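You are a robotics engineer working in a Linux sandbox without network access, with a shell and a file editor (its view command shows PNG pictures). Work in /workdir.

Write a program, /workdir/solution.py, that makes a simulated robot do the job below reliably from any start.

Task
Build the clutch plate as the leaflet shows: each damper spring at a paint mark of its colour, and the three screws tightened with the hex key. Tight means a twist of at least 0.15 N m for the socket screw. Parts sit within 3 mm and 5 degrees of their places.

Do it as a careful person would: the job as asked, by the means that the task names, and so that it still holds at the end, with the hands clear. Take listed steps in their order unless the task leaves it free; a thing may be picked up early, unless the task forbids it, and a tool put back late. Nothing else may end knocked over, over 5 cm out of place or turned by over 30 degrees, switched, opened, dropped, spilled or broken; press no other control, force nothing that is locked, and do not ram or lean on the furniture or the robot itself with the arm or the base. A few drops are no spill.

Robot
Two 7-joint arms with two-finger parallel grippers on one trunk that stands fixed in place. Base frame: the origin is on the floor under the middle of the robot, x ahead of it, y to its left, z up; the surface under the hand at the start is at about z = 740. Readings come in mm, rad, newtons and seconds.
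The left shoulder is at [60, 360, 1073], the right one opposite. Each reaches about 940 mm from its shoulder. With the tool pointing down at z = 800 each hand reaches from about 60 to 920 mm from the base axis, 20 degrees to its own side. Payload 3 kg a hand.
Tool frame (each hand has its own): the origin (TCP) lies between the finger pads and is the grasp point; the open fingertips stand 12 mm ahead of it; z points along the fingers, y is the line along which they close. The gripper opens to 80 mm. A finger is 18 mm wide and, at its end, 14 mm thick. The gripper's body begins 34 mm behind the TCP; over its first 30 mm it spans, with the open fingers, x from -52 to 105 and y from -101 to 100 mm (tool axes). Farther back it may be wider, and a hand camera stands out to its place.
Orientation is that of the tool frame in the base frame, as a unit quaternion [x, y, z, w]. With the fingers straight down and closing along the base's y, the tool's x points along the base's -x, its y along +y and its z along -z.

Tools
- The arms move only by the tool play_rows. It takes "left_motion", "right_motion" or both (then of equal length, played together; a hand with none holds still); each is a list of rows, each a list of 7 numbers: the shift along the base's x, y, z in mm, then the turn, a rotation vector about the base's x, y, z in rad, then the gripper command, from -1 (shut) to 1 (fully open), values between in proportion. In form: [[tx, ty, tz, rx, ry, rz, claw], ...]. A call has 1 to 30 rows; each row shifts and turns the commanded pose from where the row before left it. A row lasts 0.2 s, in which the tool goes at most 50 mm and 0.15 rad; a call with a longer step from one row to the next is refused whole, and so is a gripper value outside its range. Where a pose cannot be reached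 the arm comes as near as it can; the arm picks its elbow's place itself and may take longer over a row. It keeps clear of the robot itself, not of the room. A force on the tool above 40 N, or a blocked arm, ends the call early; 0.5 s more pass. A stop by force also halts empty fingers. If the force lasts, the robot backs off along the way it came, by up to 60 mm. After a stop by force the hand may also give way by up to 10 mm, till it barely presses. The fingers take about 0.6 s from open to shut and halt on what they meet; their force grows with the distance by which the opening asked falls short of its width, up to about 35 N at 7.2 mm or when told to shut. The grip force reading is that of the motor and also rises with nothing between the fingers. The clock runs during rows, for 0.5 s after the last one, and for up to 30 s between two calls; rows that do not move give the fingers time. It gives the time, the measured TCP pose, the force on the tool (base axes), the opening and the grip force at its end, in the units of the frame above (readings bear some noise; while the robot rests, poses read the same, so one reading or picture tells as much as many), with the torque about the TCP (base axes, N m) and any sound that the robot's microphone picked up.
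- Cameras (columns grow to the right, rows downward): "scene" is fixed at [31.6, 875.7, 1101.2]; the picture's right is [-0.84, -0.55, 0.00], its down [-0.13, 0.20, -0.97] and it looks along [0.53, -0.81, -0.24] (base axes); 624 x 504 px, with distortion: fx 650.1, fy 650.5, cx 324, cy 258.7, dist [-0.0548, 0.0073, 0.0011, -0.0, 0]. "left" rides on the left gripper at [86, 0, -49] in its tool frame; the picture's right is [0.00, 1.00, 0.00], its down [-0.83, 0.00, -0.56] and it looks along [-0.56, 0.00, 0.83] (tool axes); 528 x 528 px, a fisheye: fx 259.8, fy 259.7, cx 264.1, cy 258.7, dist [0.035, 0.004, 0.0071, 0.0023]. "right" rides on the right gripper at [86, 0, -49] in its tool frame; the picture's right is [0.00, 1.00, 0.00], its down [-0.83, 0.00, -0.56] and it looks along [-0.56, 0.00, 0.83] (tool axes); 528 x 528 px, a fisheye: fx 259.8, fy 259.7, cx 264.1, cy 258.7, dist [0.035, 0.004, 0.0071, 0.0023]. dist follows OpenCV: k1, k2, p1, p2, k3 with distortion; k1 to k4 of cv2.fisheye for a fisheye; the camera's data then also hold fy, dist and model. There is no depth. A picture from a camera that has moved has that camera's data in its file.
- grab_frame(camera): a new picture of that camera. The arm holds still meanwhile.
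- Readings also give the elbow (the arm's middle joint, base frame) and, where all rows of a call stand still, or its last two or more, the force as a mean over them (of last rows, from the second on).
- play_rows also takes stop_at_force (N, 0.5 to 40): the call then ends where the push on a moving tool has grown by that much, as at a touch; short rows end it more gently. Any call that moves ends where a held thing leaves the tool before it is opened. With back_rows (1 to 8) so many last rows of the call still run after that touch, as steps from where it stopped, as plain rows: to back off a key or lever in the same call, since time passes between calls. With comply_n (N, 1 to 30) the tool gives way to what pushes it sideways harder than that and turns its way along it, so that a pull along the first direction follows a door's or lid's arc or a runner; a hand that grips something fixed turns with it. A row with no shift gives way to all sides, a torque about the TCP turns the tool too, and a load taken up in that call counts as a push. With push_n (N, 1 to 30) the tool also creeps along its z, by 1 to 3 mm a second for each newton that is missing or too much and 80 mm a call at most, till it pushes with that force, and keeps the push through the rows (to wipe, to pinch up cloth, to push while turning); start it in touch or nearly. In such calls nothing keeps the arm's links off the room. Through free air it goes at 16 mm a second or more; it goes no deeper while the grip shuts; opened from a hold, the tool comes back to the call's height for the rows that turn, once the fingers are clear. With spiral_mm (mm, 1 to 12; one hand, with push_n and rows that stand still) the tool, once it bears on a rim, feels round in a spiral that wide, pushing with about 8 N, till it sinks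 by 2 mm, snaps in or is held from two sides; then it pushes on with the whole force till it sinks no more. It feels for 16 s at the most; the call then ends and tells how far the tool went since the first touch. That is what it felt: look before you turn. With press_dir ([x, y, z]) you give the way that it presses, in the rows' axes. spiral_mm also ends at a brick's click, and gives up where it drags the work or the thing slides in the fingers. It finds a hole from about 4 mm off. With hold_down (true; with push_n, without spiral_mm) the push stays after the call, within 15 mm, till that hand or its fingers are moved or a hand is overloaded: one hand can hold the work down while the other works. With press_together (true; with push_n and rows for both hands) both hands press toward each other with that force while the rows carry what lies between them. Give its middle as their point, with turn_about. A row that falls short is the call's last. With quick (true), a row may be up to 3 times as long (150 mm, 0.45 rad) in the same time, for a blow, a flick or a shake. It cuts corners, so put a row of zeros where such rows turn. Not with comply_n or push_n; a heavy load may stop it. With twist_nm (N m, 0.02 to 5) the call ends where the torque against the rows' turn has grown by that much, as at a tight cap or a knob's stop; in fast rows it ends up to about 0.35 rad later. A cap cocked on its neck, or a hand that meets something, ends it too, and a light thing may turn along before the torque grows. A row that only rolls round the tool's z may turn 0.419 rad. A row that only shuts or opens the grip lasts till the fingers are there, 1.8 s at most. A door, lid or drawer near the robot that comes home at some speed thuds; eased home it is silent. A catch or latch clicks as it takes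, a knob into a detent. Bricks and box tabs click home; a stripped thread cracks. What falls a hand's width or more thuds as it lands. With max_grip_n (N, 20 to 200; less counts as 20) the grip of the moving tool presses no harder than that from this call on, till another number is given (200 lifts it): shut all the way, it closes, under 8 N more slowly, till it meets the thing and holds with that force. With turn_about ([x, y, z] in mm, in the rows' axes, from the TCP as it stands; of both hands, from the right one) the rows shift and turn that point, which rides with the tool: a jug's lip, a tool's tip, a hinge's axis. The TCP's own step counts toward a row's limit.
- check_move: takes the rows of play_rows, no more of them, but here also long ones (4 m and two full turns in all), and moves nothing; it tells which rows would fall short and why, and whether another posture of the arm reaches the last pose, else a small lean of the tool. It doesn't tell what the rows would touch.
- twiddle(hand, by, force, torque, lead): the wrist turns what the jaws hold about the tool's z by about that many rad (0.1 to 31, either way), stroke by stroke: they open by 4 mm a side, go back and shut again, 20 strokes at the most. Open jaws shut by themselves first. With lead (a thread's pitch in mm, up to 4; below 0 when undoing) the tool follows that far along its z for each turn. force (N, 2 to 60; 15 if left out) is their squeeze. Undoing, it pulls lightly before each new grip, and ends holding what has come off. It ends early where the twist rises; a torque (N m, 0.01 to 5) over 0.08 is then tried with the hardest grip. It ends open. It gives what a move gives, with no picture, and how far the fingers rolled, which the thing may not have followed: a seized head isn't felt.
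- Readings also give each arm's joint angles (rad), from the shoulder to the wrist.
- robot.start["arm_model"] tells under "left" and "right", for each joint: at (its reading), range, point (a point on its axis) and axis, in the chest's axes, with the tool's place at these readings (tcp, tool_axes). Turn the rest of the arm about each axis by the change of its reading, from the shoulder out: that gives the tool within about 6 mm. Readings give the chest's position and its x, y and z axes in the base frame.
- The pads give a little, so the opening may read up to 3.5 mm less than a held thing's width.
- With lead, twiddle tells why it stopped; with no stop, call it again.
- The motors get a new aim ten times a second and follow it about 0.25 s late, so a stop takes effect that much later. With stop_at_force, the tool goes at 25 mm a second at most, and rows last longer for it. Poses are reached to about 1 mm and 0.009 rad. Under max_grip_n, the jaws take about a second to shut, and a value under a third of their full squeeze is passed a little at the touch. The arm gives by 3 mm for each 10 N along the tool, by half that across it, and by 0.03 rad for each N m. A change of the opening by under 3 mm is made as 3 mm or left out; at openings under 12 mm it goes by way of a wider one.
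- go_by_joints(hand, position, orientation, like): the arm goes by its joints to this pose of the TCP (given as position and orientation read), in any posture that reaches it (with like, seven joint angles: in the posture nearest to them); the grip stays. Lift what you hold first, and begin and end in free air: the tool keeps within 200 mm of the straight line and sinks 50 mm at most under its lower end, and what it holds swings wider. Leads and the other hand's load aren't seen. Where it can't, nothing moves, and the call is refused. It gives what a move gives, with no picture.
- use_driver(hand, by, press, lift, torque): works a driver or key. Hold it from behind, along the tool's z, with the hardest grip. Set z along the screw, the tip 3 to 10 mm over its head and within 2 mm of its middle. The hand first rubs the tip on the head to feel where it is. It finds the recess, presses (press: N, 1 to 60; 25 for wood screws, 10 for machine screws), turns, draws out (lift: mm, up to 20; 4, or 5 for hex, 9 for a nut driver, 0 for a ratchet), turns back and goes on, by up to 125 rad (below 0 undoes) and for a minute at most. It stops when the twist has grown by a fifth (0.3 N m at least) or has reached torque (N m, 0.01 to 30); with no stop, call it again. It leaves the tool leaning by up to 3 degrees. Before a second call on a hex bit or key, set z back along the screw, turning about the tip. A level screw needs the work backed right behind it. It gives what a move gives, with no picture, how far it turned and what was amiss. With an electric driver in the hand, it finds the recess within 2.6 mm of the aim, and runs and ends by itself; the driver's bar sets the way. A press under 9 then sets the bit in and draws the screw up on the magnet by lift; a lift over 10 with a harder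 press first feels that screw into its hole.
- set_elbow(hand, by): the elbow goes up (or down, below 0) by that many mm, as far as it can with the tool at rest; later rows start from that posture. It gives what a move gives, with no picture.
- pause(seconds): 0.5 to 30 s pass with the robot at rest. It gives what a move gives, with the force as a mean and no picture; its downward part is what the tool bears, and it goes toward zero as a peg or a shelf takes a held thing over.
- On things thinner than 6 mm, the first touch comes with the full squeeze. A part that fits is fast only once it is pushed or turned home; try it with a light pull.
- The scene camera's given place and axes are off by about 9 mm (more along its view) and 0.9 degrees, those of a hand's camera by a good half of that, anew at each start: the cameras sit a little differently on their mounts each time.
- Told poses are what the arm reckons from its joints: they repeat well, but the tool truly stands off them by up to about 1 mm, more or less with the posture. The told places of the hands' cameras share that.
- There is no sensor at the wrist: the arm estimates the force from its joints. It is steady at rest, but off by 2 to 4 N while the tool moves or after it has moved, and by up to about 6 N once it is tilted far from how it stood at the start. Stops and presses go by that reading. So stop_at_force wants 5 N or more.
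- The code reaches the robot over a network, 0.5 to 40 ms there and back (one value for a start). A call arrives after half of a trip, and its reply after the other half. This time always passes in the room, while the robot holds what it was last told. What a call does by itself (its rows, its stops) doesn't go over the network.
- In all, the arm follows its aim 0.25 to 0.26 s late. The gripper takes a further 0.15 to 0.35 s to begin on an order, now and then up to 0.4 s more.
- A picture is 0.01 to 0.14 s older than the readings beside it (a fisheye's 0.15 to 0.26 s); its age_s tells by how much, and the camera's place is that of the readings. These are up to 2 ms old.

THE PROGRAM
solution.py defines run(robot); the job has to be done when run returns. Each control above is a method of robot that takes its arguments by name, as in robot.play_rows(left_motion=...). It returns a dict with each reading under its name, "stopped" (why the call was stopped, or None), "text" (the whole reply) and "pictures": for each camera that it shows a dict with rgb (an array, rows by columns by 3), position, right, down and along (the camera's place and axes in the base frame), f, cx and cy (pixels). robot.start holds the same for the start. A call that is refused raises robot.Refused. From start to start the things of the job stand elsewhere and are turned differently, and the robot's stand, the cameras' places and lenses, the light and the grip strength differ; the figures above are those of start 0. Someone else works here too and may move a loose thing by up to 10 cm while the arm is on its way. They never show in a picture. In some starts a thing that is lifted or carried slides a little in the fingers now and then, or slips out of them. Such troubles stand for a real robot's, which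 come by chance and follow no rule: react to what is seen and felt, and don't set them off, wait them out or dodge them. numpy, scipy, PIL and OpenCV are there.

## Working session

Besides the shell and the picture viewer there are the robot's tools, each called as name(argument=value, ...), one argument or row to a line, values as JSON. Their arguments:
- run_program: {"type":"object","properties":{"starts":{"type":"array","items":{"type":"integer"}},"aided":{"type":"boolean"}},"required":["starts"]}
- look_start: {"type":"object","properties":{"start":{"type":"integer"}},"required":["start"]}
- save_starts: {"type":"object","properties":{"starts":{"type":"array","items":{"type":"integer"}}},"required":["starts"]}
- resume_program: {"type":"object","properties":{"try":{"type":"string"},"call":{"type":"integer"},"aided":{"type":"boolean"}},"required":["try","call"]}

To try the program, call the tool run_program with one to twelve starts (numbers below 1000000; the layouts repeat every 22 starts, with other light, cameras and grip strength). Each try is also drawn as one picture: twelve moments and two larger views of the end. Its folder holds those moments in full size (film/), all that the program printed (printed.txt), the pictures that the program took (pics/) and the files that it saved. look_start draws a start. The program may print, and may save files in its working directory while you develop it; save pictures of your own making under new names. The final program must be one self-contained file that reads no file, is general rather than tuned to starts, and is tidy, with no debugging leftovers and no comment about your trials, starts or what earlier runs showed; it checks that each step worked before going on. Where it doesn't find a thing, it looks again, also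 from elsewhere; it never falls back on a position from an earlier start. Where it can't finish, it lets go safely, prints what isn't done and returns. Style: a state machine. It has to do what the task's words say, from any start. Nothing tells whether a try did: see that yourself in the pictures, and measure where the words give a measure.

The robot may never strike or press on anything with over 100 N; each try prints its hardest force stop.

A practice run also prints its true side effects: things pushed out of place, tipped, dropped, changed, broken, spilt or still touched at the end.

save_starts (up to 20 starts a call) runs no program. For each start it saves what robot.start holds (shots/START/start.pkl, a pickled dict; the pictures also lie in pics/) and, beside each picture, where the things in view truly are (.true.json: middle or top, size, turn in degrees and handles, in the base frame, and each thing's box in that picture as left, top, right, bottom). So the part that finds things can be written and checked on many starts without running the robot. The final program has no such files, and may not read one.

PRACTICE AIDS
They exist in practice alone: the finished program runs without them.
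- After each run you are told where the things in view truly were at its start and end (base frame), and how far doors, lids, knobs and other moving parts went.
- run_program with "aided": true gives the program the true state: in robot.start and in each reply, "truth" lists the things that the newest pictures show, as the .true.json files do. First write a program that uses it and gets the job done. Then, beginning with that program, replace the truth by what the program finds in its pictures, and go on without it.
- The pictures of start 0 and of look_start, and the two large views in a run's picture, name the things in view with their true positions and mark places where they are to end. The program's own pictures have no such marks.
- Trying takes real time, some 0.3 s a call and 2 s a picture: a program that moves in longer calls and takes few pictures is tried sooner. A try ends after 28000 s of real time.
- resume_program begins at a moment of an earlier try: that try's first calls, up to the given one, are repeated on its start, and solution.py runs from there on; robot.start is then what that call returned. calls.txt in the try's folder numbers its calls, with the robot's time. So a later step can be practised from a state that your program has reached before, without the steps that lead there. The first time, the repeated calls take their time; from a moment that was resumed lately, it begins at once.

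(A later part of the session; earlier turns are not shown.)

View /workdir/v/a.png

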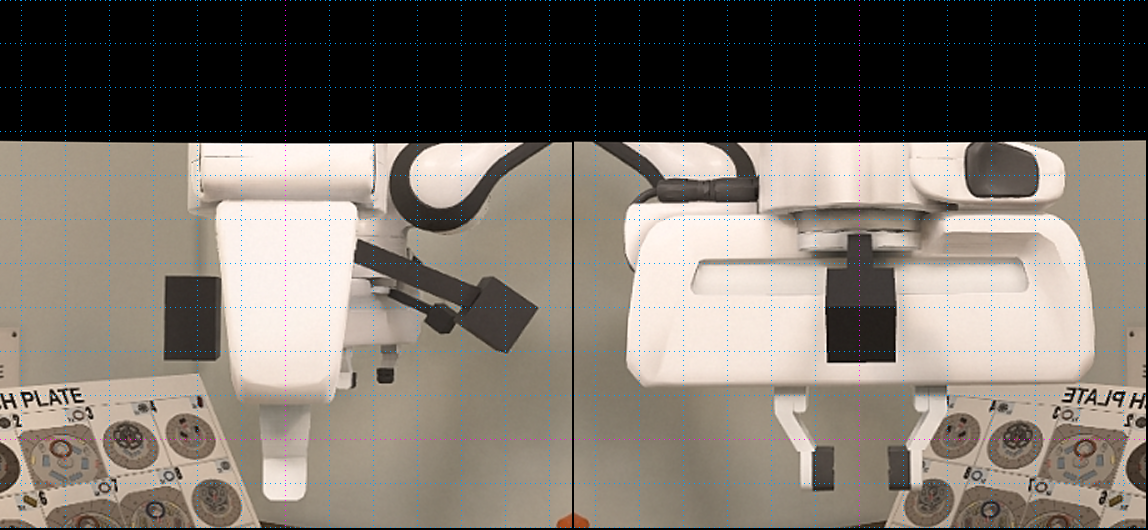

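```bash
cd /workdir; ls; ls dev src; wc -l src/*.py; cat src/a_head.py src/b_vision.py
```

```text
dev
pics
runs
shots
solution.py
src
start0
v
dev:
_sol.py
base.py
cal.pkl
cal0.pkl
cal0.py
cases.pkl
e_collect.py
fake.py
hook_screws.txt
lib.py
m0.pkl
m1.py
mk.sh
o1
o2
rp.py
sc.py
sm.py
src_v1
start0.pkl
t1.py
t10.py
t11.py
t12.py
t13.py
t14.py
t15.py
t16.py
t17.py
t18.py
t19.py
t2.py
t20.py
t21.py
t22.py
t23.py
t24.py
t25.py
t3.py
t4.py
t5.py
t6.py
t7.py
t8.py
t9.py
truth.py
u.py
z_debug.py

src:
a_head.py
b_vision.py
c_shapes.py
d_parts.py
e_room.py
f_arm.py
h_job.py
  114 src/a_head.py
  159 src/b_vision.py
  169 src/c_shapes.py
   94 src/d_parts.py
   98 src/e_room.py
  213 src/f_arm.py
  413 src/h_job.py
 1260 total
"""Builds the clutch plate: washer, hub, springs, washer, preload ring, cover and three screws.

Lengths are in mm and angles in rad. A pose is a 4 x 4 matrix in the base frame. Places on the
assembly board are given from the middle of the clutch disc's top face."""

from collections import namedtuple
from contextlib import suppress
from functools import lru_cache

import cv2
import numpy as np
from scipy import ndimage
from scipy.optimize import least_squares
from scipy.spatial.transform import Rotation

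X, Y, Z = np.eye(3)


class Trouble(Exception):
    """A step did not work."""


class Missed(Trouble):
    """A thing was not seen or cannot be reached; nothing has been touched."""


# ---------------------------------------------------------------- geometry

def frame(position=(0, 0, 0), turn=(0, 0, 0)):
    """Pose from a position and a rotation vector."""
    pose = np.eye(4)
    pose[:3, :3] = cv2.Rodrigues(np.array(turn, float))[0]
    pose[:3, 3] = position
    return pose


def inverse(pose):
    return np.linalg.inv(pose)


def carry(pose, points):
    return np.asarray(points) @ pose[:3, :3].T + pose[:3, 3]


def place_of(pose):
    return pose[:3, 3]


def rotation_of(pose):
    return Rotation.from_matrix(pose[:3, :3]).as_rotvec()


def shifted(pose, shift):
    return frame(shift) @ pose


def raised(pose, level):
    return shifted(pose, max(0, level - pose[2, 3]) * Z)


def spun(pose, angle):
    """The pose turned about the upright through its origin."""
    return frame(place_of(pose), angle * Z) @ frame(-place_of(pose)) @ pose


def attitude(yaw, rise):
    """Pose whose x axis has this heading and rises by this angle."""
    return frame(turn=yaw * Z) @ frame(turn=-rise * Y)


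def slant_of(tool):
    """How far the fingers are from pointing straight down."""
    return np.arccos(np.clip(-tool[2, 2], -1, 1))


def hand_pose(position, yaw=0.0, pitch=0.0, roll=0.0):
    """Tool pose with the fingers down; at yaw 0 the camera is on the robot's side."""
    return frame(position, yaw * Z) @ frame(turn=pitch * Y) @ frame(turn=roll * X) @ frame(turn=np.pi * Y)


def dot(a, b):
    return (a * b).sum(-1)


def length(vector):
    return np.linalg.norm(vector, axis=-1)


def unit(vector):
    return vector / (length(vector)[..., None] + 1e-12)


def heading(angle):
    angle = np.asarray(angle, float)
    return np.stack([np.cos(angle), np.sin(angle), 0 * angle], -1)


def bearing(vector):
    return np.arctan2(vector[1], vector[0])


def wrapped(angle, period=2 * np.pi):
    return (angle + period / 2) % period - period / 2


def round_the_clock(count):
    return np.arange(count) * 2 * np.pi / count


def apart(a, b):
    """Level distance between two poses."""
    return length((place_of(a) - place_of(b))[:2])


# ---------------------------------------------------------------- pictures

class View:
    """A hand camera's fisheye picture with the pose of the camera."""

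    def __init__(self, picture, pose, gain=1.0):
        self.lens = picture
        self.rgb = picture['rgb'].astype(np.float32) * np.float32(gain)
        self.pose = pose

    @property
    def eye(self):
        return place_of(self.pose)

    def project(self, points):
        lens, k = self.lens, self.lens['dist']
        x, y, z = np.moveaxis((points - self.eye) @ self.pose[:3, :3], -1, 0)
        across = np.hypot(x, y) + 1e-9
        angle = np.arctan2(across, z)
        scale = angle * np.polyval([*k[::-1], 1], angle ** 2) / across
        return np.stack([lens['cx'] + lens['f'] * scale * x, lens['cy'] + lens['fy'] * scale * y], -1)

    def colours(self, pixels):
        return cv2.remap(self.rgb, pixels.astype(np.float32), None, cv2.INTER_LINEAR)

    def colours_at(self, points):
        return self.colours(self.project(points[None]))[0]

    def flat(self, centre, half, step):
        """The picture as it falls on a level square: grid points and their colours."""
        ticks = np.arange(-int(half / step), int(half / step) + 1) * step
        grid = np.array(centre) + ticks[:, None, None] * X + ticks[None, :, None] * Y
        return grid, self.colours(self.project(grid))


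def told_pose(picture):
    axes = np.c_[picture['right'], picture['down'], picture['along']]
    return frame(picture['position'], Rotation.from_matrix(axes).as_rotvec())


def hue(colours, tint):
    """How much of the tint a colour has, whatever its brightness."""
    return np.log(colours + 8) @ np.float32(tint)


def rate(strips):
    return ndimage.gaussian_filter1d(strips, 1.6, axis=1, order=1, mode='nearest')


def find_edges(view, points, normals, sharpness, reach):
    """Near each outline point, the pixel with the sharpest edge across the outline."""
    pixels = view.project(points)
    ways = unit(view.project(points + 0.1 * normals) - pixels)
    steps = np.arange(-reach - 2, reach + 2.1, 0.5)
    along = np.array([-1, 0, 1])[:, None, None] * (ways @ [[0, 1], [-1, 0]])
    strips = np.mean([view.colours((pixels + side)[:, None] + steps[:, None] * ways[:, None]) for side in along], 0)
    slope = sharpness(strips)
    peak = (slope / (1 + (steps / (1.5 * reach)) ** 2))[:, 2:-2].argmax(1) + 2
    before, top, after = (slope[np.arange(len(peak)), peak + i] for i in (-1, 0, 1))
    fraction = np.clip(0.5 * (after - before) / np.maximum(2 * top - before - after, 1e-9), -1, 1)
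    inside = (np.minimum(pixels, np.array(view.rgb.shape[1::-1]) - pixels) > reach + 3).all(1)
    weights = np.clip(top / 0.015, 0, 1) * inside * (top >= np.maximum(before, after))
    return pixels + (steps[peak] + 0.5 * fraction)[:, None] * ways, ways, weights


def robust_fit(misfit, count, scale):
    """Least squares that gives little weight to outliers."""
    return least_squares(misfit, np.zeros(count), loss='cauchy', f_scale=scale, max_nfev=8).x


def moved(pose, change):
    """The pose shifted (mm) and turned (hundredths of a radian) about its own axes."""
    return pose @ frame(change[:3], change[3:6] / 100)


def fit(views, shape, pose, play, reaches=(6, 3, 2)):
    """Fit a shape's outline to the pictures. play: how far each of its six freedoms may go.

    Returns the pose and the share of the outline that lies on edges."""
    play = np.array(play, float)
    spread = np.diag(play)[:, play > 0]
    start, change = pose, np.zeros(spread.shape[1])
    for reach in reaches:
        pose = moved(start, spread @ change)
        found = []
        for view in views:
            points, normals = shape.outline(carry(inverse(pose), view.eye))
            edges = find_edges(view, carry(pose, points), normals @ pose[:3, :3].T, shape.sharpness, reach)
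            found.append((view, points, *edges))

        def gaps(extra):
            trial = moved(start, spread @ (change + extra))
            return np.concatenate([dot(view.project(carry(trial, points)) - edges, ways)
                                   for view, points, edges, ways, _ in found])

        weights = np.concatenate([item[-1] for item in found])
        change = change + robust_fit(lambda extra: np.r_[weights * gaps(extra), 0.3 * (change + extra)],
                                     len(change), reach / 5)
    return moved(start, spread @ change), np.mean((weights > 0.3) & (np.abs(gaps(0 * change)) < 1.2))


def spot(view, shape, centre, half, step=2.0):
    """Search a level square round centre for a shape. Returns (score, pose) pairs, best first."""
    cells = int(length(shape.rims[:, :2]).max() / step) + 2
    grid, colours = view.flat(centre, half + cells * step, step)
    tone = hue(colours, shape.tint)
    slopes = np.dstack([ndimage.gaussian_filter(tone, 1.2, order=order) for order in ((1, 0), (0, 1))])
    slopes /= length(slopes)[..., None] + shape.contrast
    yaws = np.arange(0, 2 * np.pi / shape.folds, 2.2 / cells) if shape.folds else [0]
    scores = []
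    for yaw in yaws:
        rims = turned(shape.rims, yaw)
        template = np.zeros((2 * cells + 1, 2 * cells + 1, 2), np.float32)
        np.add.at(template, tuple((rims[:, :2].T / step).round().astype(int) + cells), -rims[:, 3:5] / len(rims))
        scores.append(cv2.matchTemplate(slopes, template, cv2.TM_CCORR))
    best, scores = np.max(scores, 0), np.array(scores)
    peaks = np.argwhere((best == ndimage.maximum_filter(best, int(1.3 * cells))) & (best > shape.least))
    found = [(best[i, j], frame(grid[i + cells, j + cells], yaws[scores[:, i, j].argmax()] * Z)) for i, j in peaks]
    return sorted(found, key=lambda item: -item[0])


def dark_spots(view, centre, half):
    """Search a level square round centre for dark things of a screw's size, like spot."""
    grid, colours = view.flat(centre, half + 24, 1.5)
    tone = hue(colours, BRIGHT)
    ground = ndimage.percentile_filter(tone, 25, footprint=cv2.circle(np.zeros((25, 25)), (12, 12), 11, 1))
    scores = ndimage.gaussian_filter(np.clip((ground - tone) / 0.25, 0, 1), 3)[16:-16, 16:-16]
    peaks = np.argwhere((scores == ndimage.maximum_filter(scores, 13)) & (scores > 0.55))
    found = [(scores[i, j], frame(grid[i + 16, j + 16]) @ UPRIGHT) for i, j in peaks]
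    return sorted(found, key=lambda item: -item[0])


def calibrate(views, tools, mount, disc):
    """Find the camera's true place on the hand, and the disc, from views of the paint marks."""
    marks = MARK_RADIUS * heading(SIXTHS)
    sightings = []
    for view in views:
        rough = spot(view, WINDOWS, place_of(disc), 40)
        start = frame(place_of(rough[0][1]), rotation_of(disc)) if rough else disc
        pose, share = fit([view], MARKS, start, [10, 10, 10, 4, 4, 6], (8, 5, 3, 2))
        if share < 0.45:
            raise Trouble('the paint marks are not in sight')
        sightings.append(view.project(carry(pose, marks)))

    def guess(change):
        return moved(mount, change[:6]), moved(disc, np.r_[change[6:8], 0, 0, 0, change[8]])

    def misfit(change):
        camera, plate = guess(change)
        for view, tool in zip(views, tools):
            view.pose = tool @ camera
        return np.ravel([view.project(carry(plate, marks)) - seen for view, seen in zip(views, sightings)])

    change = least_squares(lambda change: np.r_[misfit(change), 0.02 * change], np.zeros(9)).x
    if misfit(change).std() > 0.9:
        raise Trouble('the views of the disc do not agree')
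    return guess(change)
```

```bash
cd /workdir; cat src/c_shapes.py src/d_parts.py
```

```text
# ---------------------------------------------------------------- the parts' outlines

RED, YELLOW, BLUE, STEEL = (1, -1.3, 0.3), (-0.3, 1.3, -1), (-1, 0, 1), (-1, 0, 1)
ORANGE, BRIGHT = (1.6, -2, 0.4), (1, 0, -0.5)
UPRIGHT = attitude(0, np.pi / 2)
KEY_LENGTH = 108
SIXTHS = round_the_clock(6) + np.pi / 6
THIRDS = round_the_clock(3) + np.pi / 3
MARK_RADIUS, WINDOW_RADIUS, POST_RADIUS = 85.5, 52.0, 70.0


def turned(outline, angle):
    return carry(frame(turn=angle * Z), np.reshape(outline, (-1, 3))).reshape(-1, 6)


def circle(radius, centre=(0, 0, 0)):
    """Outline points with their outward normals; a negative radius makes a hole."""
    ways = heading(round_the_clock(int(16 + 1.5 * abs(radius))))
    return np.c_[centre + radius * ways, ways]


def oblong(long, wide):
    rows = [(t * long, side * wide / 2, 0, 0, side, 0) for side in (-1, 1) for t in np.linspace(-0.4, 0.4, 8)]
    rows += [(side * long / 2, t * wide, 0, side, 0, 0) for side in (-1, 1) for t in np.linspace(-0.33, 0.33, 6)]
    return np.array(rows)


def window(angle, radius, wide, long):
    """Outline of an oblong hole that lies across the given heading."""
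    rows = turned(oblong(long, wide), np.pi / 2) * [1, 1, 1, -1, -1, -1]
    return turned(rows + [radius, 0, 0, 0, 0, 0], angle)


def paint_mark(angle):
    normals = heading(np.r_[round_the_clock(12) + np.pi / 12, np.repeat([0, np.pi], 5)])
    along = np.r_[np.sign(normals[:12, 1]), np.tile(np.linspace(-0.8, 0.8, 5), 2)]
    return turned(np.c_[MARK_RADIUS * X + 10.3 * along[:, None] * Y + 3.5 * normals, normals], angle)


def hub_rims():
    rim = circle(74)
    notches = [window(angle, 68, 10, 16.5)[np.r_[8:28]] for angle in THIRDS]
    return [rim[np.cos(3 * bearing(rim.T)) > -0.88], *notches, *[window(a, WINDOW_RADIUS, 20.6, 36.6) for a in SIXTHS]]


def cover_rims():
    holes = [circle(-4.3, POST_RADIUS * heading(angle)) for angle in THIRDS]
    return [circle(80), *holes, *[window(a, WINDOW_RADIUS, 16, 37) for a in SIXTHS]]


class Plate:
    """A flat part with a boss (radius, height) in its middle; the origin lies in its top face."""

    contrast, least, sure = 0.02, 0.4, 0.6
    play = (2, 2, 2, 2, 2, 4)
    leans = [frame(turn=lean * way) for lean in (0.1, 0.22, 0.34) for way in heading(round_the_clock(8))]

    def __init__(self, rims, thickness, tint, folds, boss=(0, 0)):
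        self.rims, self.thickness, self.tint, self.folds, self.boss = np.vstack(rims), thickness, tint, folds, boss
        self.blocks = [self.rims[:, :3], circle(boss[0], boss[1] * Z)[:, :3]]
        self.hull = self.rims[:, :3] - thickness * Z

    def sharpness(self, strips):
        change = rate(strips) / (strips.mean((1, 2), keepdims=True) + 10)
        return length(change) if self.tint is None else -change @ unit(np.array(self.tint, float))

    def steadied(self, pose):
        """The pose made level if it nearly is."""
        return frame(place_of(pose), bearing(pose[:3, 0]) * Z) if pose[2, 2] > 0.995 else pose

    def outline(self, eye):
        """The points of the outline that the eye sees, with their outward normals."""
        points, normals = self.rims[:, :3].copy(), self.rims[:, 3:]
        points[dot(normals, eye - points) > 0, 2] -= self.thickness
        sight = unit(eye - points)
        normals = unit(normals * sight[:, 2:] - Z * dot(normals, sight)[:, None])
        seen = np.ones(len(points), bool)
        for level in np.linspace(0.2, 1, 5) * self.boss[1]:
            crossing = points + sight * ((level - points[:, 2]) / sight[:, 2])[:, None]
            seen &= length(crossing[:, :2]) > self.boss[0] + 1.5
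        return points[seen], normals[seen]


class Rod:
    """A dark part made of cylinders (from, to, radius) along its x axis."""

    AROUND = np.roll(heading(round_the_clock(28)), 1, axis=1)

    def __init__(self, *sections):
        self.sections = sections
        self.blocks = [np.vstack([x * X + r * self.AROUND for x in ends]) for *ends, r in sections]
        self.hull = np.vstack(self.blocks)

    def sharpness(self, strips):
        return 0.4 * rate(hue(strips, BRIGHT))

    def steadied(self, pose):
        """The pose without roll, and at a rise at which the part rests if it is near one."""
        rise = np.arcsin(np.clip(pose[2, 0], -1, 1))
        nearest = min(self.rises, key=lambda other: abs(other - rise))
        return frame(place_of(pose)) @ attitude(bearing(pose[:3, 0]), nearest if abs(nearest - rise) < self.slack else rise)

    def outline(self, eye):
        rows = []
        for start, end, radius in self.sections:
            for x, outward in ((start, -1), (end, 1)):
                points = x * X + radius * self.AROUND
                sight = unit(eye - points)
                normals = np.cross(np.cross(X, self.AROUND), sight)
                normals *= np.sign(dot(normals, self.AROUND + outward * X))[:, None]
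                on_edge = (dot(self.AROUND, sight) > 0) != (outward * sight[:, 0] > 0)
                rows.append(np.c_[points, unit(normals)][on_edge & (length(normals) > 0.5)])
            swing = np.arccos(min(1, radius / length(eye[1:])))
            for way in np.roll(heading(bearing(eye[1:]) + np.array([-swing, swing])), 1, axis=1):
                rows.append([np.r_[x * X + radius * way, way] for x in np.arange(start + 1.5, end - 1, 1.5)])
        points, normals = np.hsplit(np.vstack(rows), 2)
        probes = points + 0.8 * normals
        sight = eye - probes
        seen = np.ones(len(points), bool)
        for start, end, radius in self.sections:
            span = np.sort((np.array([[start], [end]]) - probes[:, 0]) / (sight[:, 0] + 1e-9), axis=0)
            nearest = np.clip(-dot(probes[:, 1:], sight[:, 1:]) / dot(sight[:, 1:], sight[:, 1:]), *span)
            seen &= length(probes[:, 1:] + nearest[:, None] * sight[:, 1:]) > radius
        return points[seen], normals[seen]


class Screw(Rod):
    """A socket screw; its x axis points from the tip to the head."""

    sure, play = 1.0, (3, 3, 3, 0, 15, 15)
    rises, slack = (np.pi / 2, -np.pi / 2, 0.02, 0.27), 0.13
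    leans = [inverse(UPRIGHT) @ attitude(yaw, rise) for rise, count in
             ((0.12, 12), (-0.55, 10), (0.8, 8), (-np.pi / 2, 1)) for yaw in round_the_clock(count)]

    def __init__(self):
        super().__init__((-10, 2, 4), (2, 10, 6.5))


class Painted(Rod):
    """A cylinder of a strong colour."""

    contrast, least, sure, folds = 0.06, 0.56, 0.7, 2
    play = (3, 3, 3, 0, 10, 10)
    rises, slack = (0,), 0.06
    leans = [attitude(0, rise) for rise in (0.35, -0.35)]

    def __init__(self, long, wide, tint):
        super().__init__((-long / 2, long / 2, wide / 2))
        self.rims, self.tint = oblong(long, wide), tint

    def sharpness(self, strips):
        return -0.3 * rate(np.clip((hue(strips, self.tint) - 0.25) / 0.35, 0, 1))


class Key(Painted):
    """The hex key by its handle; the shaft hangs from the handle's middle."""

    shaft = Rod((-KEY_LENGTH, -12, 3.2))

    def __init__(self):
        super().__init__(80, 16, ORANGE)
        self.hull = np.vstack([self.hull, carry(UPRIGHT, self.shaft.hull[::7])])


STEEL_ON_STEEL = {'hub': Plate(hub_rims(), 0, None, 3, (21.5, 26)), 'cover': Plate(cover_rims(), 0, None, 3, (26, 20))}
MARKS = Plate([paint_mark(a) for a in SIXTHS], 0, (1, 0, -1), 6, (15, 46))
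WINDOWS = Plate([window(a, WINDOW_RADIUS, 16, 36.6) for a in SIXTHS], 0, (1, 0, -1), 6, (15, 46))


# ---------------------------------------------------------------- the parts and the leaflet's steps

DISC_LEVEL, BOARD_LEVEL, TABLE_LEVEL = 778.3, 752.3, 740.3
SPARE_PLACES = [(x, side * y) for x in (-40, 30, 90) for y in (210, 290) for side in (-1, 1)]
KEY_STAND = (-144, -350)
LEAD = 1.25

# rest: height of the origin over what the part lies on. alike: turns that leave the part the same.
# entry: lift from which it is lowered onto its seat. drop: least lift at which it is let go.
# pat: the jaws' opening for a pat on the seated part, and the height of its top there over the origin.
Kind = namedtuple('Kind', 'name shape side rest holds alike entry drop pat', defaults=[None])
# A way to hold a part: the hand's pose in the part's frame, and the jaws before and in the grip.
Hold = namedtuple('Hold', 'cost pose opening width')
Part = namedtuple('Part', 'kind pose width', defaults=[0])


def spins(count, axis=Z):
    return [frame(turn=angle * axis) for angle in round_the_clock(count)]


def ring(name, thickness, tint):
    holds = [Hold(0, hand_pose((10.5 - thickness) * Z), 68, 57.1)]
    shape = Plate([circle(29), circle(-21.5)], thickness, tint, None)
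    return Kind(name, shape, 'right', thickness, holds, spins(12), 30, 3, (48, 0))


def spring(name, tint):
    """Taken by its ends, a spring lies centred in the jaws; its sides are the second choice."""
    holds = [Hold(abs(offset) / 2, hand_pose((0, offset, 15), np.pi / 2), 48, 34.5) for offset in (0, -3, 3)]
    holds += [Hold(5 + abs(offset) / 6, hand_pose((offset, 0, 9)), 30, 18.5) for offset in (0, -6, 6)]
    alike = [turn @ frame(turn=roll * X) for turn in spins(2) for roll in (0, -0.12, 0.12, -0.24, 0.24)]
    return Kind(name, Painted(34, 19.4, tint), 'left', 10, holds, alike, 18, 5.5, (12, 9.7))


def boss_holds(height, width):
    return [Hold(0, hand_pose(height * Z, yaw), width + 14, width) for yaw in np.arange(4) * np.pi / 6]


def screw_holds():
    """By the head, at any angle to the screw; by the shank from the tip's side; or by its two ends."""
    def pinch(point, degrees, offset, depth):
        return frame(point * X, np.radians(degrees - 90) * Y) @ frame((offset, 0, -depth))

    by_head = [Hold(cost, pinch(6, angle, offset, depth), 24, 12.2)
               for angle in (0, 10, -10, 20, -20, 32, 45, 56, 63, 69, 74, 90, 105, 120, 135, 150, 180)
               for cost, offset, depth in ((0, 0, 7), (0.3, 0, 9.3), (2, 3, 9.3), (2, -3, 9.3), (3, 5.5, 9.3), (3, -5.5, 9.3))]
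    by_shank = [Hold(0, pinch(-5, angle, 0, 9.3), 20, 7.3) for angle in (180, 165, -165, -150)]
    by_ends = [Hold(depth / 3, hand_pose((0, offset, depth), np.pi / 2, 0, roll), 30, 19.3)
               for offset in (0, -5, 5) for depth in (7.5, 9.3) for roll in (0, -0.27, 0.27)]
    return by_head + by_shank + by_ends


def key_holds():
    slants = [0 * Z, *[slant * way for slant in (0.17, 0.28, 0.38) for way in heading(round_the_clock(8))]]
    return [Hold(4 * length(slant), hand_pose(0 * Z, 0, *slant[:2]), 34, 15.2) for slant in slants]


WASHER = ring('friction washer', 3, RED)
BLUE_RING = ring('preload ring', 2, BLUE)
RED_SPRING, YELLOW_SPRING = spring('red spring', RED), spring('yellow spring', YELLOW)
HUB = Kind('hub', Plate(hub_rims(), 6, STEEL, 3, (21.5, 26)), 'left', 6, boss_holds(22, 43), spins(3), 48, 0)
COVER = Kind('cover', Plate(cover_rims(), 2.5, STEEL, 3, (26, 11.5)), 'right', 2.5, boss_holds(14, 51.9),
             spins(3), 34, 0)
SCREW = Kind('screw', Screw(), 'right', 10, screw_holds(), spins(36, X), 11, 0)
KEY = Kind('hex key', Key(), 'right', KEY_LENGTH, key_holds(), spins(2), 40, 0)
KEY_IN_STAND = frame((*KEY_STAND, BOARD_LEVEL + KEY_LENGTH - DISC_LEVEL), np.pi / 2 * Z)


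def leaflet(colours):
    """The parts in their order with their seats; colours tells which spring each paint mark asks for."""
    springs = [Part(kind, frame(WINDOW_RADIUS * heading(angle) + 6 * Z, (angle + np.pi / 2) * Z))
               for kind in (RED_SPRING, YELLOW_SPRING) for angle, mark in zip(SIXTHS, colours) if mark is kind]
    screws = [Part(SCREW, frame(POST_RADIUS * heading(angle) + 22 * Z) @ UPRIGHT) for angle in THIRDS]
    return [Part(WASHER, frame(3 * Z)), Part(HUB, frame(9 * Z)), *springs, Part(WASHER, frame(12 * Z)),
            Part(BLUE_RING, frame(14 * Z)), Part(COVER, frame(16.5 * Z)), *screws, Part(KEY, KEY_IN_STAND)]


def resting(kind, place, turn, level):
    """The pose in which a part, so turned, just touches a surface."""
    return frame((*place[:2], level - carry(turn, kind.shape.hull)[:, 2].min())) @ turn


def stands():
    """Poses of a screw that stands on its tip on the disc's facing."""
    return [(6, resting(SCREW, 118 * heading(angle), UPRIGHT, 0)) for angle in np.radians(np.arange(90, 271, 15))]


def beds(kind):
    """Poses in which a part can be laid on the board. A screw is best left with its head towards the robot."""
    rises = (0, 0.27, 0.6, -0.45, -0.65) if kind is SCREW else (0,)
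    return [(14 + abs(yaw) + 5 * abs(rise), resting(kind, place, attitude(np.pi + yaw, rise), BOARD_LEVEL - DISC_LEVEL))
            for place in SPARE_PLACES for yaw in (0, -0.8, 0.8, -1.6, 1.6) for rise in rises]
```

```bash
cd /workdir; cat src/e_room.py src/f_arm.py
```

```text
# ---------------------------------------------------------------- room to move

BOARD = ((-174, -392), (152, 392))
TABLE_EDGE, WALL = -221, -615
PEGS = [(-74, y) for y in (-190, -265, -340)]
CUPS = [(-142, y) for y in (-180, -228, -276)]
FIXTURES = [((0, 0), 140, 778), ((0, 0), 15, 824), (KEY_STAND, 11, 785),
            *[(POST_RADIUS * heading(angle)[:2], 7, 792) for angle in THIRDS],
            *[(peg, 24, 760) for peg in PEGS], *[(peg, 17, 767) for peg in PEGS], *[(cup, 10, 765) for cup in CUPS]]


@lru_cache(maxsize=None)
def hand_points(opening):
    """Points that fill the hand, from boxes in the tool frame: (x from, to, y from, to, z from, to, spacing)."""
    gap = opening / 2
    boxes = [(-half, half, *sorted([side * gap, side * (gap + thick)]), *span, 3)
             for side in (-1, 1) for half, thick, span in ((9, 14, (-8, 12)), (11, 28, (-34, -8)))]
    boxes += [(-23, 23, -103, 103, -60, -33, 9), (-29, 29, -103, 103, -98, -60, 9), (-33, 33, -105, 105, -150, -98, 11),
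              (-54, -28, -27, 27, -92, -50, 9), (28, 80, -9, 9, -108, -68, 9), (76, 116, -16, 16, -92, -52, 9),
              (-46, 46, -46, 46, -260, -105, 13)]
    clouds = []
    for x0, x1, y0, y1, z0, z1, spacing in boxes:
        ticks = [np.linspace(a, b, int((b - a) / step) + 2) for a, b, step in
                 ((x0, x1, spacing), (y0, y1, spacing), (z0, z1, 2 * spacing))]
        clouds.append(np.stack(np.meshgrid(*ticks), -1).reshape(-1, 3))
    return np.vstack(clouds)


def hand_with(load, opening):
    """The hand and its load as points in the tool frame."""
    points = hand_points(round(opening))
    return np.vstack([points, carry(load.pose, load.kind.shape.hull)]) if load else points


class Room:
    """The heights of all that stands on the table, on a grid of 1 mm round the disc."""

    CORNER, SIZE = np.array([-450, -800]), (1000, 1600)

    def __init__(self, disc):
        self.disc = disc
        self.built, self.loose = [Part(KEY, disc @ KEY_IN_STAND)], []

    def at(self, place, level):
        """A place on the board in the base frame."""
        return np.r_[carry(self.disc, np.r_[place, 0])[:2], level]

    def cells(self, points):
        cells = carry(inverse(self.disc), points)[..., :2] - self.CORNER
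        return np.clip(cells.round().astype(int), 0, np.array(self.SIZE) - 1)

    def heights(self, margin=0, parts=()):
        """The map with the fixtures, the built and the given parts, all widened by the margin."""
        heights = np.full(self.SIZE, TABLE_LEVEL, np.float32)
        (x0, y0), (x1, y1) = np.array(BOARD) + [[-margin], [margin]] - self.CORNER
        heights[x0:x1, y0:y1] = BOARD_LEVEL
        xs, ys = (np.arange(size) + corner for size, corner in zip(self.SIZE, self.CORNER))
        heights[:, np.abs(ys + 40) < 290 + margin] += np.clip(3 * (xs - 165 + margin), 0, 265)[:, None]
        heights[:, ys < WALL + 10 + margin] = 3000
        blocks = [circle(radius, self.at(place, top))[:, :3] for place, radius, top in FIXTURES]
        blocks += [carry(part.pose, block) for part in (*self.built, *parts) for block in part.kind.shape.blocks]
        for block in sorted(blocks, key=lambda block: block[:, 2].max()):
            outline = cv2.convexHull(self.cells(block)[:, ::-1].astype(np.int32))
            cv2.fillConvexPoly(heights, outline, block[:, 2].max())
            cv2.polylines(heights, [outline], True, block[:, 2].max(), max(1, 2 * margin))
        return heights

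    def maps(self, parts=(), margins=(8, 4, 2, 1)):
        """Maps with ever smaller margins, each with a cost for the crowding."""
        return [(self.heights(margin, parts), 4 / margin ** 1.5) for margin in margins]

    def under(self, heights, points):
        return heights[tuple(self.cells(points).T)]

    def headroom(self, heights, points):
        return (points[:, 2] - self.under(heights, points)).min()

    def settled(self, part, eye):
        """The part moved along the line of sight to where it rests on what lies under it."""
        heights, pose = self.heights(), part.pose
        for _ in range(2):
            level = np.percentile(self.under(heights, carry(pose, part.kind.shape.hull)), 70)
            pose = along_sight(pose, eye, level + part.kind.rest)
        return Part(part.kind, pose)

    def surfaces(self, part):
        """The levels on which the lowest point of a part may lie."""
        radius = length(part.kind.shape.hull[:, :2]).max() + 6
        around = np.vstack([place_of(part.pose) + r * heading(round_the_clock(24)) for r in (0, radius / 2, radius)])
        levels, counts = np.unique(self.under(self.heights(), around).round(), return_counts=True)
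        return levels[counts > 2]


def along_sight(pose, eye, level):
    sight = place_of(pose) - eye
    return shifted(pose, sight * (level - pose[2, 3]) / sight[2])


# ---------------------------------------------------------------- an arm

PARKS = {'left': (430, 480, 1030), 'right': (560, -370, 1130)}
Choice = namedtuple('Choice', 'cost pose hold part', defaults=[None] * 3)
NO_CHOICE = Choice(np.inf)


def cost_of(choice):
    return choice.cost


class Arm:
    """One arm with its gripper and its camera."""

    def __init__(self, robot, side):
        self.robot, self.side, self.room = robot, side, None
        model, start = robot.start['arm_model'][side], robot.start
        chest = np.array(start['chest axes']).T
        self.pivots = start['chest position'] + np.array(model['point']) @ chest.T
        self.axes = unit(np.array(model['axis']) @ chest.T)
        self.limits, self.zero = np.array(model['range']), np.array(model['at'])
        self.home = frame(start['chest position'] + chest @ model['tcp'],
                          Rotation.from_matrix(chest @ np.array(model['tool_axes']).T).as_rotvec())
        self.mirror = np.array([model['axis'][0][2], 1] * 4)[:7].round()
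        self.note(start)
        self.goal, self.opening = self.pose, 80
        self.mount, self.gain = inverse(self.pose) @ told_pose(start['pictures'][side]), 1.0
        self.disc = None  # the disc as this arm sees it
        self.load = None  # the part in the jaws, with its pose in the tool frame

    def note(self, reply):
        self.stopped = reply.get('stopped')
        turn = Rotation.from_quat(reply[self.side + '_orientation']).as_rotvec()
        self.pose = frame(reply[self.side + '_position'], turn)
        self.joints = np.array(reply[self.side + '_joint angles'])
        self.width = reply[self.side + '_width']

    # ---- kinematics

    def reach(self, joints):
        """The tool's pose at these joint angles."""
        pose = np.eye(4)
        for pivot, axis, angle in zip(self.pivots, self.axes, joints - self.zero):
            pose = pose @ frame(pivot, axis * angle) @ frame(-pivot)
        return pose @ self.home

    def postures(self, pose):
        """Joint angles that give the pose, over the range of the last joint, and how strained each is."""
        x, y, z, p = pose[:3].T
        q7 = np.linspace(*self.limits[6], 230) * self.mirror[6]
        u = np.outer(np.sin(q7), y) - np.outer(np.cos(q7), x)
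        v = p - 207 * z - 88 * u - self.pivots[0]
        with np.errstate(invalid='ignore'):
            q4 = 0.467 + np.arccos((dot(v, v) - 326.6 ** 2 - 392.8 ** 2) / (2 * 326.6 * 392.8))
            c4, s4 = np.cos(q4), np.sin(q4)
            along = 384 + 316 * c4 + 82.5 * s4
            q6 = np.arctan2(dot(v, u), v @ z) - np.arccos(along / np.hypot(dot(v, u), v @ z))
        a5 = np.outer(np.cos(q6), z) + np.sin(q6)[:, None] * u
        e5 = (v - along[:, None] * a5) / (82.5 * c4 - 82.5 - 316 * s4)[:, None]
        a4, a6 = np.cross(a5, e5), np.cross(u, z)
        a3 = c4[:, None] * a5 - s4[:, None] * e5
        lean = np.where(dot(np.cross(Z, a3), a4) < 0, -1, 1)
        q1 = np.arctan2(lean * a3[:, 1], lean * a3[:, 0])
        q2 = lean * np.arccos(np.clip(a3[:, 2], -1, 1))
        a2 = heading(q1 + np.pi / 2)
        q3 = np.arctan2(dot(np.cross(a2, a4), a3), dot(a2, a4))
        q5 = np.arctan2(dot(np.cross(a4, a6), a5), dot(a4, a6))
        joints = np.c_[q1, q2, q3, q4, q5, q6, q7] * self.mirror
        slack = np.minimum(np.minimum(joints - self.limits[:, 0], self.limits[:, 1] - joints).min(1), q4 - 0.65)
        elbow = self.pivots[0] + 316 * a3 + 82.5 * np.cross(a4, a3)
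        gap = elbow[:, 1] - self.room.at((0, WALL), 0)[1]
        strain = q3 ** 2 + q5 ** 2 + 0.03 / np.maximum(slack, 0.01) + (np.maximum(200 - gap, 0) / 40) ** 2
        wrist = v + self.pivots[0]
        clear = (gap > 150) & (wrist[:, 2] > np.where(length(wrist - self.room.at(KEY_STAND, 860)) < 130, 940, 880))
        usable = (slack > 0.04) & clear & (np.abs(q3) < 1.6) & (np.abs(q5) < 1.6)
        return joints, np.where(usable, strain, np.inf)

    def points(self):
        return hand_with(self.load, max(self.opening, self.width))

    def choose(self, options, points, maps):
        """The cheapest of the choices that the arm reaches and where these points of the hand have room."""
        options = [choice._replace(cost=choice.cost + 4 * slant_of(choice.pose))
                   for choice in options if slant_of(choice.pose) < 1.32]
        best = NO_CHOICE
        for choice in sorted(options, key=cost_of):
            if choice.cost >= best.cost:
                break
            cloud = carry(choice.pose, points)
            cost = choice.cost + min([np.inf] + [crowding for heights, crowding in maps
                                                 if self.room.headroom(heights, cloud) > 0.2])
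            if cost < best.cost:
                cost += max(self.postures(shifted(choice.pose, lift * Z))[1].min() for lift in (0, 45))
                best = min(best, choice._replace(cost=cost), key=cost_of)
        return best

    def stroke(self, pose, heights):
        """The widest clockwise turn about the upright through the tool: the pose that it begins in, and its angle."""
        poses, joints = [spun(pose, -angle) for angle in round_the_clock(36)], np.full((36, 7), np.nan)
        for index, turned_pose in enumerate(poses):
            postures, strains = self.postures(turned_pose)
            if strains.min() < 2.5 and self.room.headroom(heights, carry(turned_pose, hand_points(24))) > 0.2:
                joints[index] = postures[strains.argmin()]
        links = (np.abs(np.roll(joints, -1, 0) - joints).max(1) < 0.4) & (np.abs(joints[:, 6]) < 2.6)
        runs = [np.argmin(np.r_[np.roll(links, -index), False]) for index in range(36)]
        return poses[np.argmax(runs)], max(runs) * np.pi / 18

    # ---- motion

    def play(self, rows, **options):
        for first in range(0, len(rows), 30):
            motion = [[*map(float, row), self.opening / 40 - 1] for row in rows[first:first + 30]]
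            self.note(self.robot.play_rows(**{self.side + '_motion': motion}, **options))
            if self.stopped:
                self.goal = self.pose
                return False
        return True

    def follow(self, poses, **options):
        """Move through the poses, a row each. Tells whether the move ran to its end."""
        rows = [np.r_[place_of(after) - place_of(before), rotation_of(after @ inverse(before))]
                for before, after in zip([self.goal, *poses], poses)]
        self.goal = poses[-1]
        return self.play(rows, **options)

    def slide(self, pose, step=30.0, **options):
        """Move in a straight line."""
        shift, turn = place_of(pose) - place_of(self.goal), rotation_of(pose @ inverse(self.goal))
        count = int(np.ceil(max(length(shift) / step, length(turn) / 0.14, 1)))
        return self.follow([frame(place_of(self.goal) + share * shift, share * turn) @ frame(-place_of(self.goal)) @ self.goal
                            for share in np.arange(1, count + 1) / count], **options)

    def turn(self, angle, lead=0.0, step=0.14, **options):
        """Turn clockwise about the upright through the tool, sinking by the lead for each full turn."""
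        count = int(np.ceil(abs(angle) / step))
        return self.follow([shifted(spun(self.goal, -part), -lead * part / (2 * np.pi) * Z)
                            for part in angle * np.arange(1, count + 1) / count], **options)

    def glide(self, pose, step=30.0):
        """Move in a straight line through free air."""
        if not self.slide(pose, step) or length(place_of(self.pose) - place_of(pose)) > 5:
            raise Trouble(f'the {self.side} arm did not get to its place')

    def feel(self, pose, force=7.0, step=3.0):
        """Move gently till the hand meets something. Returns the way that was left to go."""
        self.slide(pose, step, stop_at_force=force)
        return length(place_of(self.pose) - place_of(pose))

    def lift(self, height, step=15.0):
        self.glide(shifted(self.goal, height * Z), step)

    def wait(self, seconds):
        self.note(self.robot.pause(seconds=seconds))

    def grip(self, opening):
        if opening != self.opening:
            self.opening = opening
            self.play([np.zeros(6)])

    def travel(self, pose):
        """Go to a pose by the joints, as low as the things on the way allow."""
        heights = self.room.heights(18, self.room.loose)
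        points = self.points()
        for level in range(780, 1200, 20):
            start, end = raised(self.goal, level), raised(pose, level)
            (starts, early), (ends, late) = self.postures(start), self.postures(end)
            early += length(starts - self.joints) ** 2
            if np.isinf(late.min()) or (level > self.goal[2, 3] and not np.isfinite(early).any()):
                continue
            first = starts[np.nanargmin(early)] if level > self.goal[2, 3] else self.joints
            path = np.linspace(first, ends[late.argmin()], 16)
            if all(self.room.headroom(heights, carry(self.reach(joints), points)) > 14 for joints in path):
                break
        else:
            raise Missed(f'the {self.side} arm has no free way')
        if level > self.goal[2, 3] + 1:
            self.glide(start)
        turn = Rotation.from_matrix(end[:3, :3]).as_quat()
        self.note(self.robot.go_by_joints(hand=self.side, position=place_of(end).tolist(),
                                          orientation=turn.tolist(), like=path[-1].tolist()))
        self.goal = self.pose if self.stopped else end
        if self.stopped:
            raise Trouble(f'the {self.side} arm met something on its way')
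        if level > pose[2, 3]:
            self.glide(pose, 20)

    def park(self):
        self.travel(hand_pose(PARKS[self.side]))

    # ---- sight

    def look(self):
        self.wait(0.5)
        picture = self.robot.grab_frame(camera=self.side)['pictures'][self.side]
        return View(picture, self.pose @ self.mount, self.gain)

    def look_at(self, point, height, yaw=0.0, insist=0.3, slant=0.2, aside=0.0):
        """Take a picture of a point from a height; slant and aside set the camera off, as shares of the height."""
        options = []
        for turn in wrapped(round_the_clock(12)):
            sight = carry(frame(turn=(yaw + turn) * Z), (slant, aside, -1))
            for pitch, roll, _ in [0 * Z, *0.2 * heading(round_the_clock(8)), *0.4 * heading(round_the_clock(8))]:
                pose = hand_pose(point - height * sight, yaw + turn, pitch, roll) @ frame(-place_of(self.mount))
                askew = np.arccos(min(1, unit(sight) @ (pose @ self.mount)[:3, 2]))
                cost = insist * abs(turn) + 2 * np.hypot(pitch, roll) + 20 * max(0, askew - 0.55)
                options += [Choice(cost + back / 25, shifted(pose, -back * sight)) for back in (0, 50)]
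        pose = self.choose(options, self.points(), self.room.maps(self.room.loose, [20])).pose
        if pose is None:
            raise Missed(f'the {self.side} camera cannot be brought there')
        self.travel(pose)
        return self.look()
```

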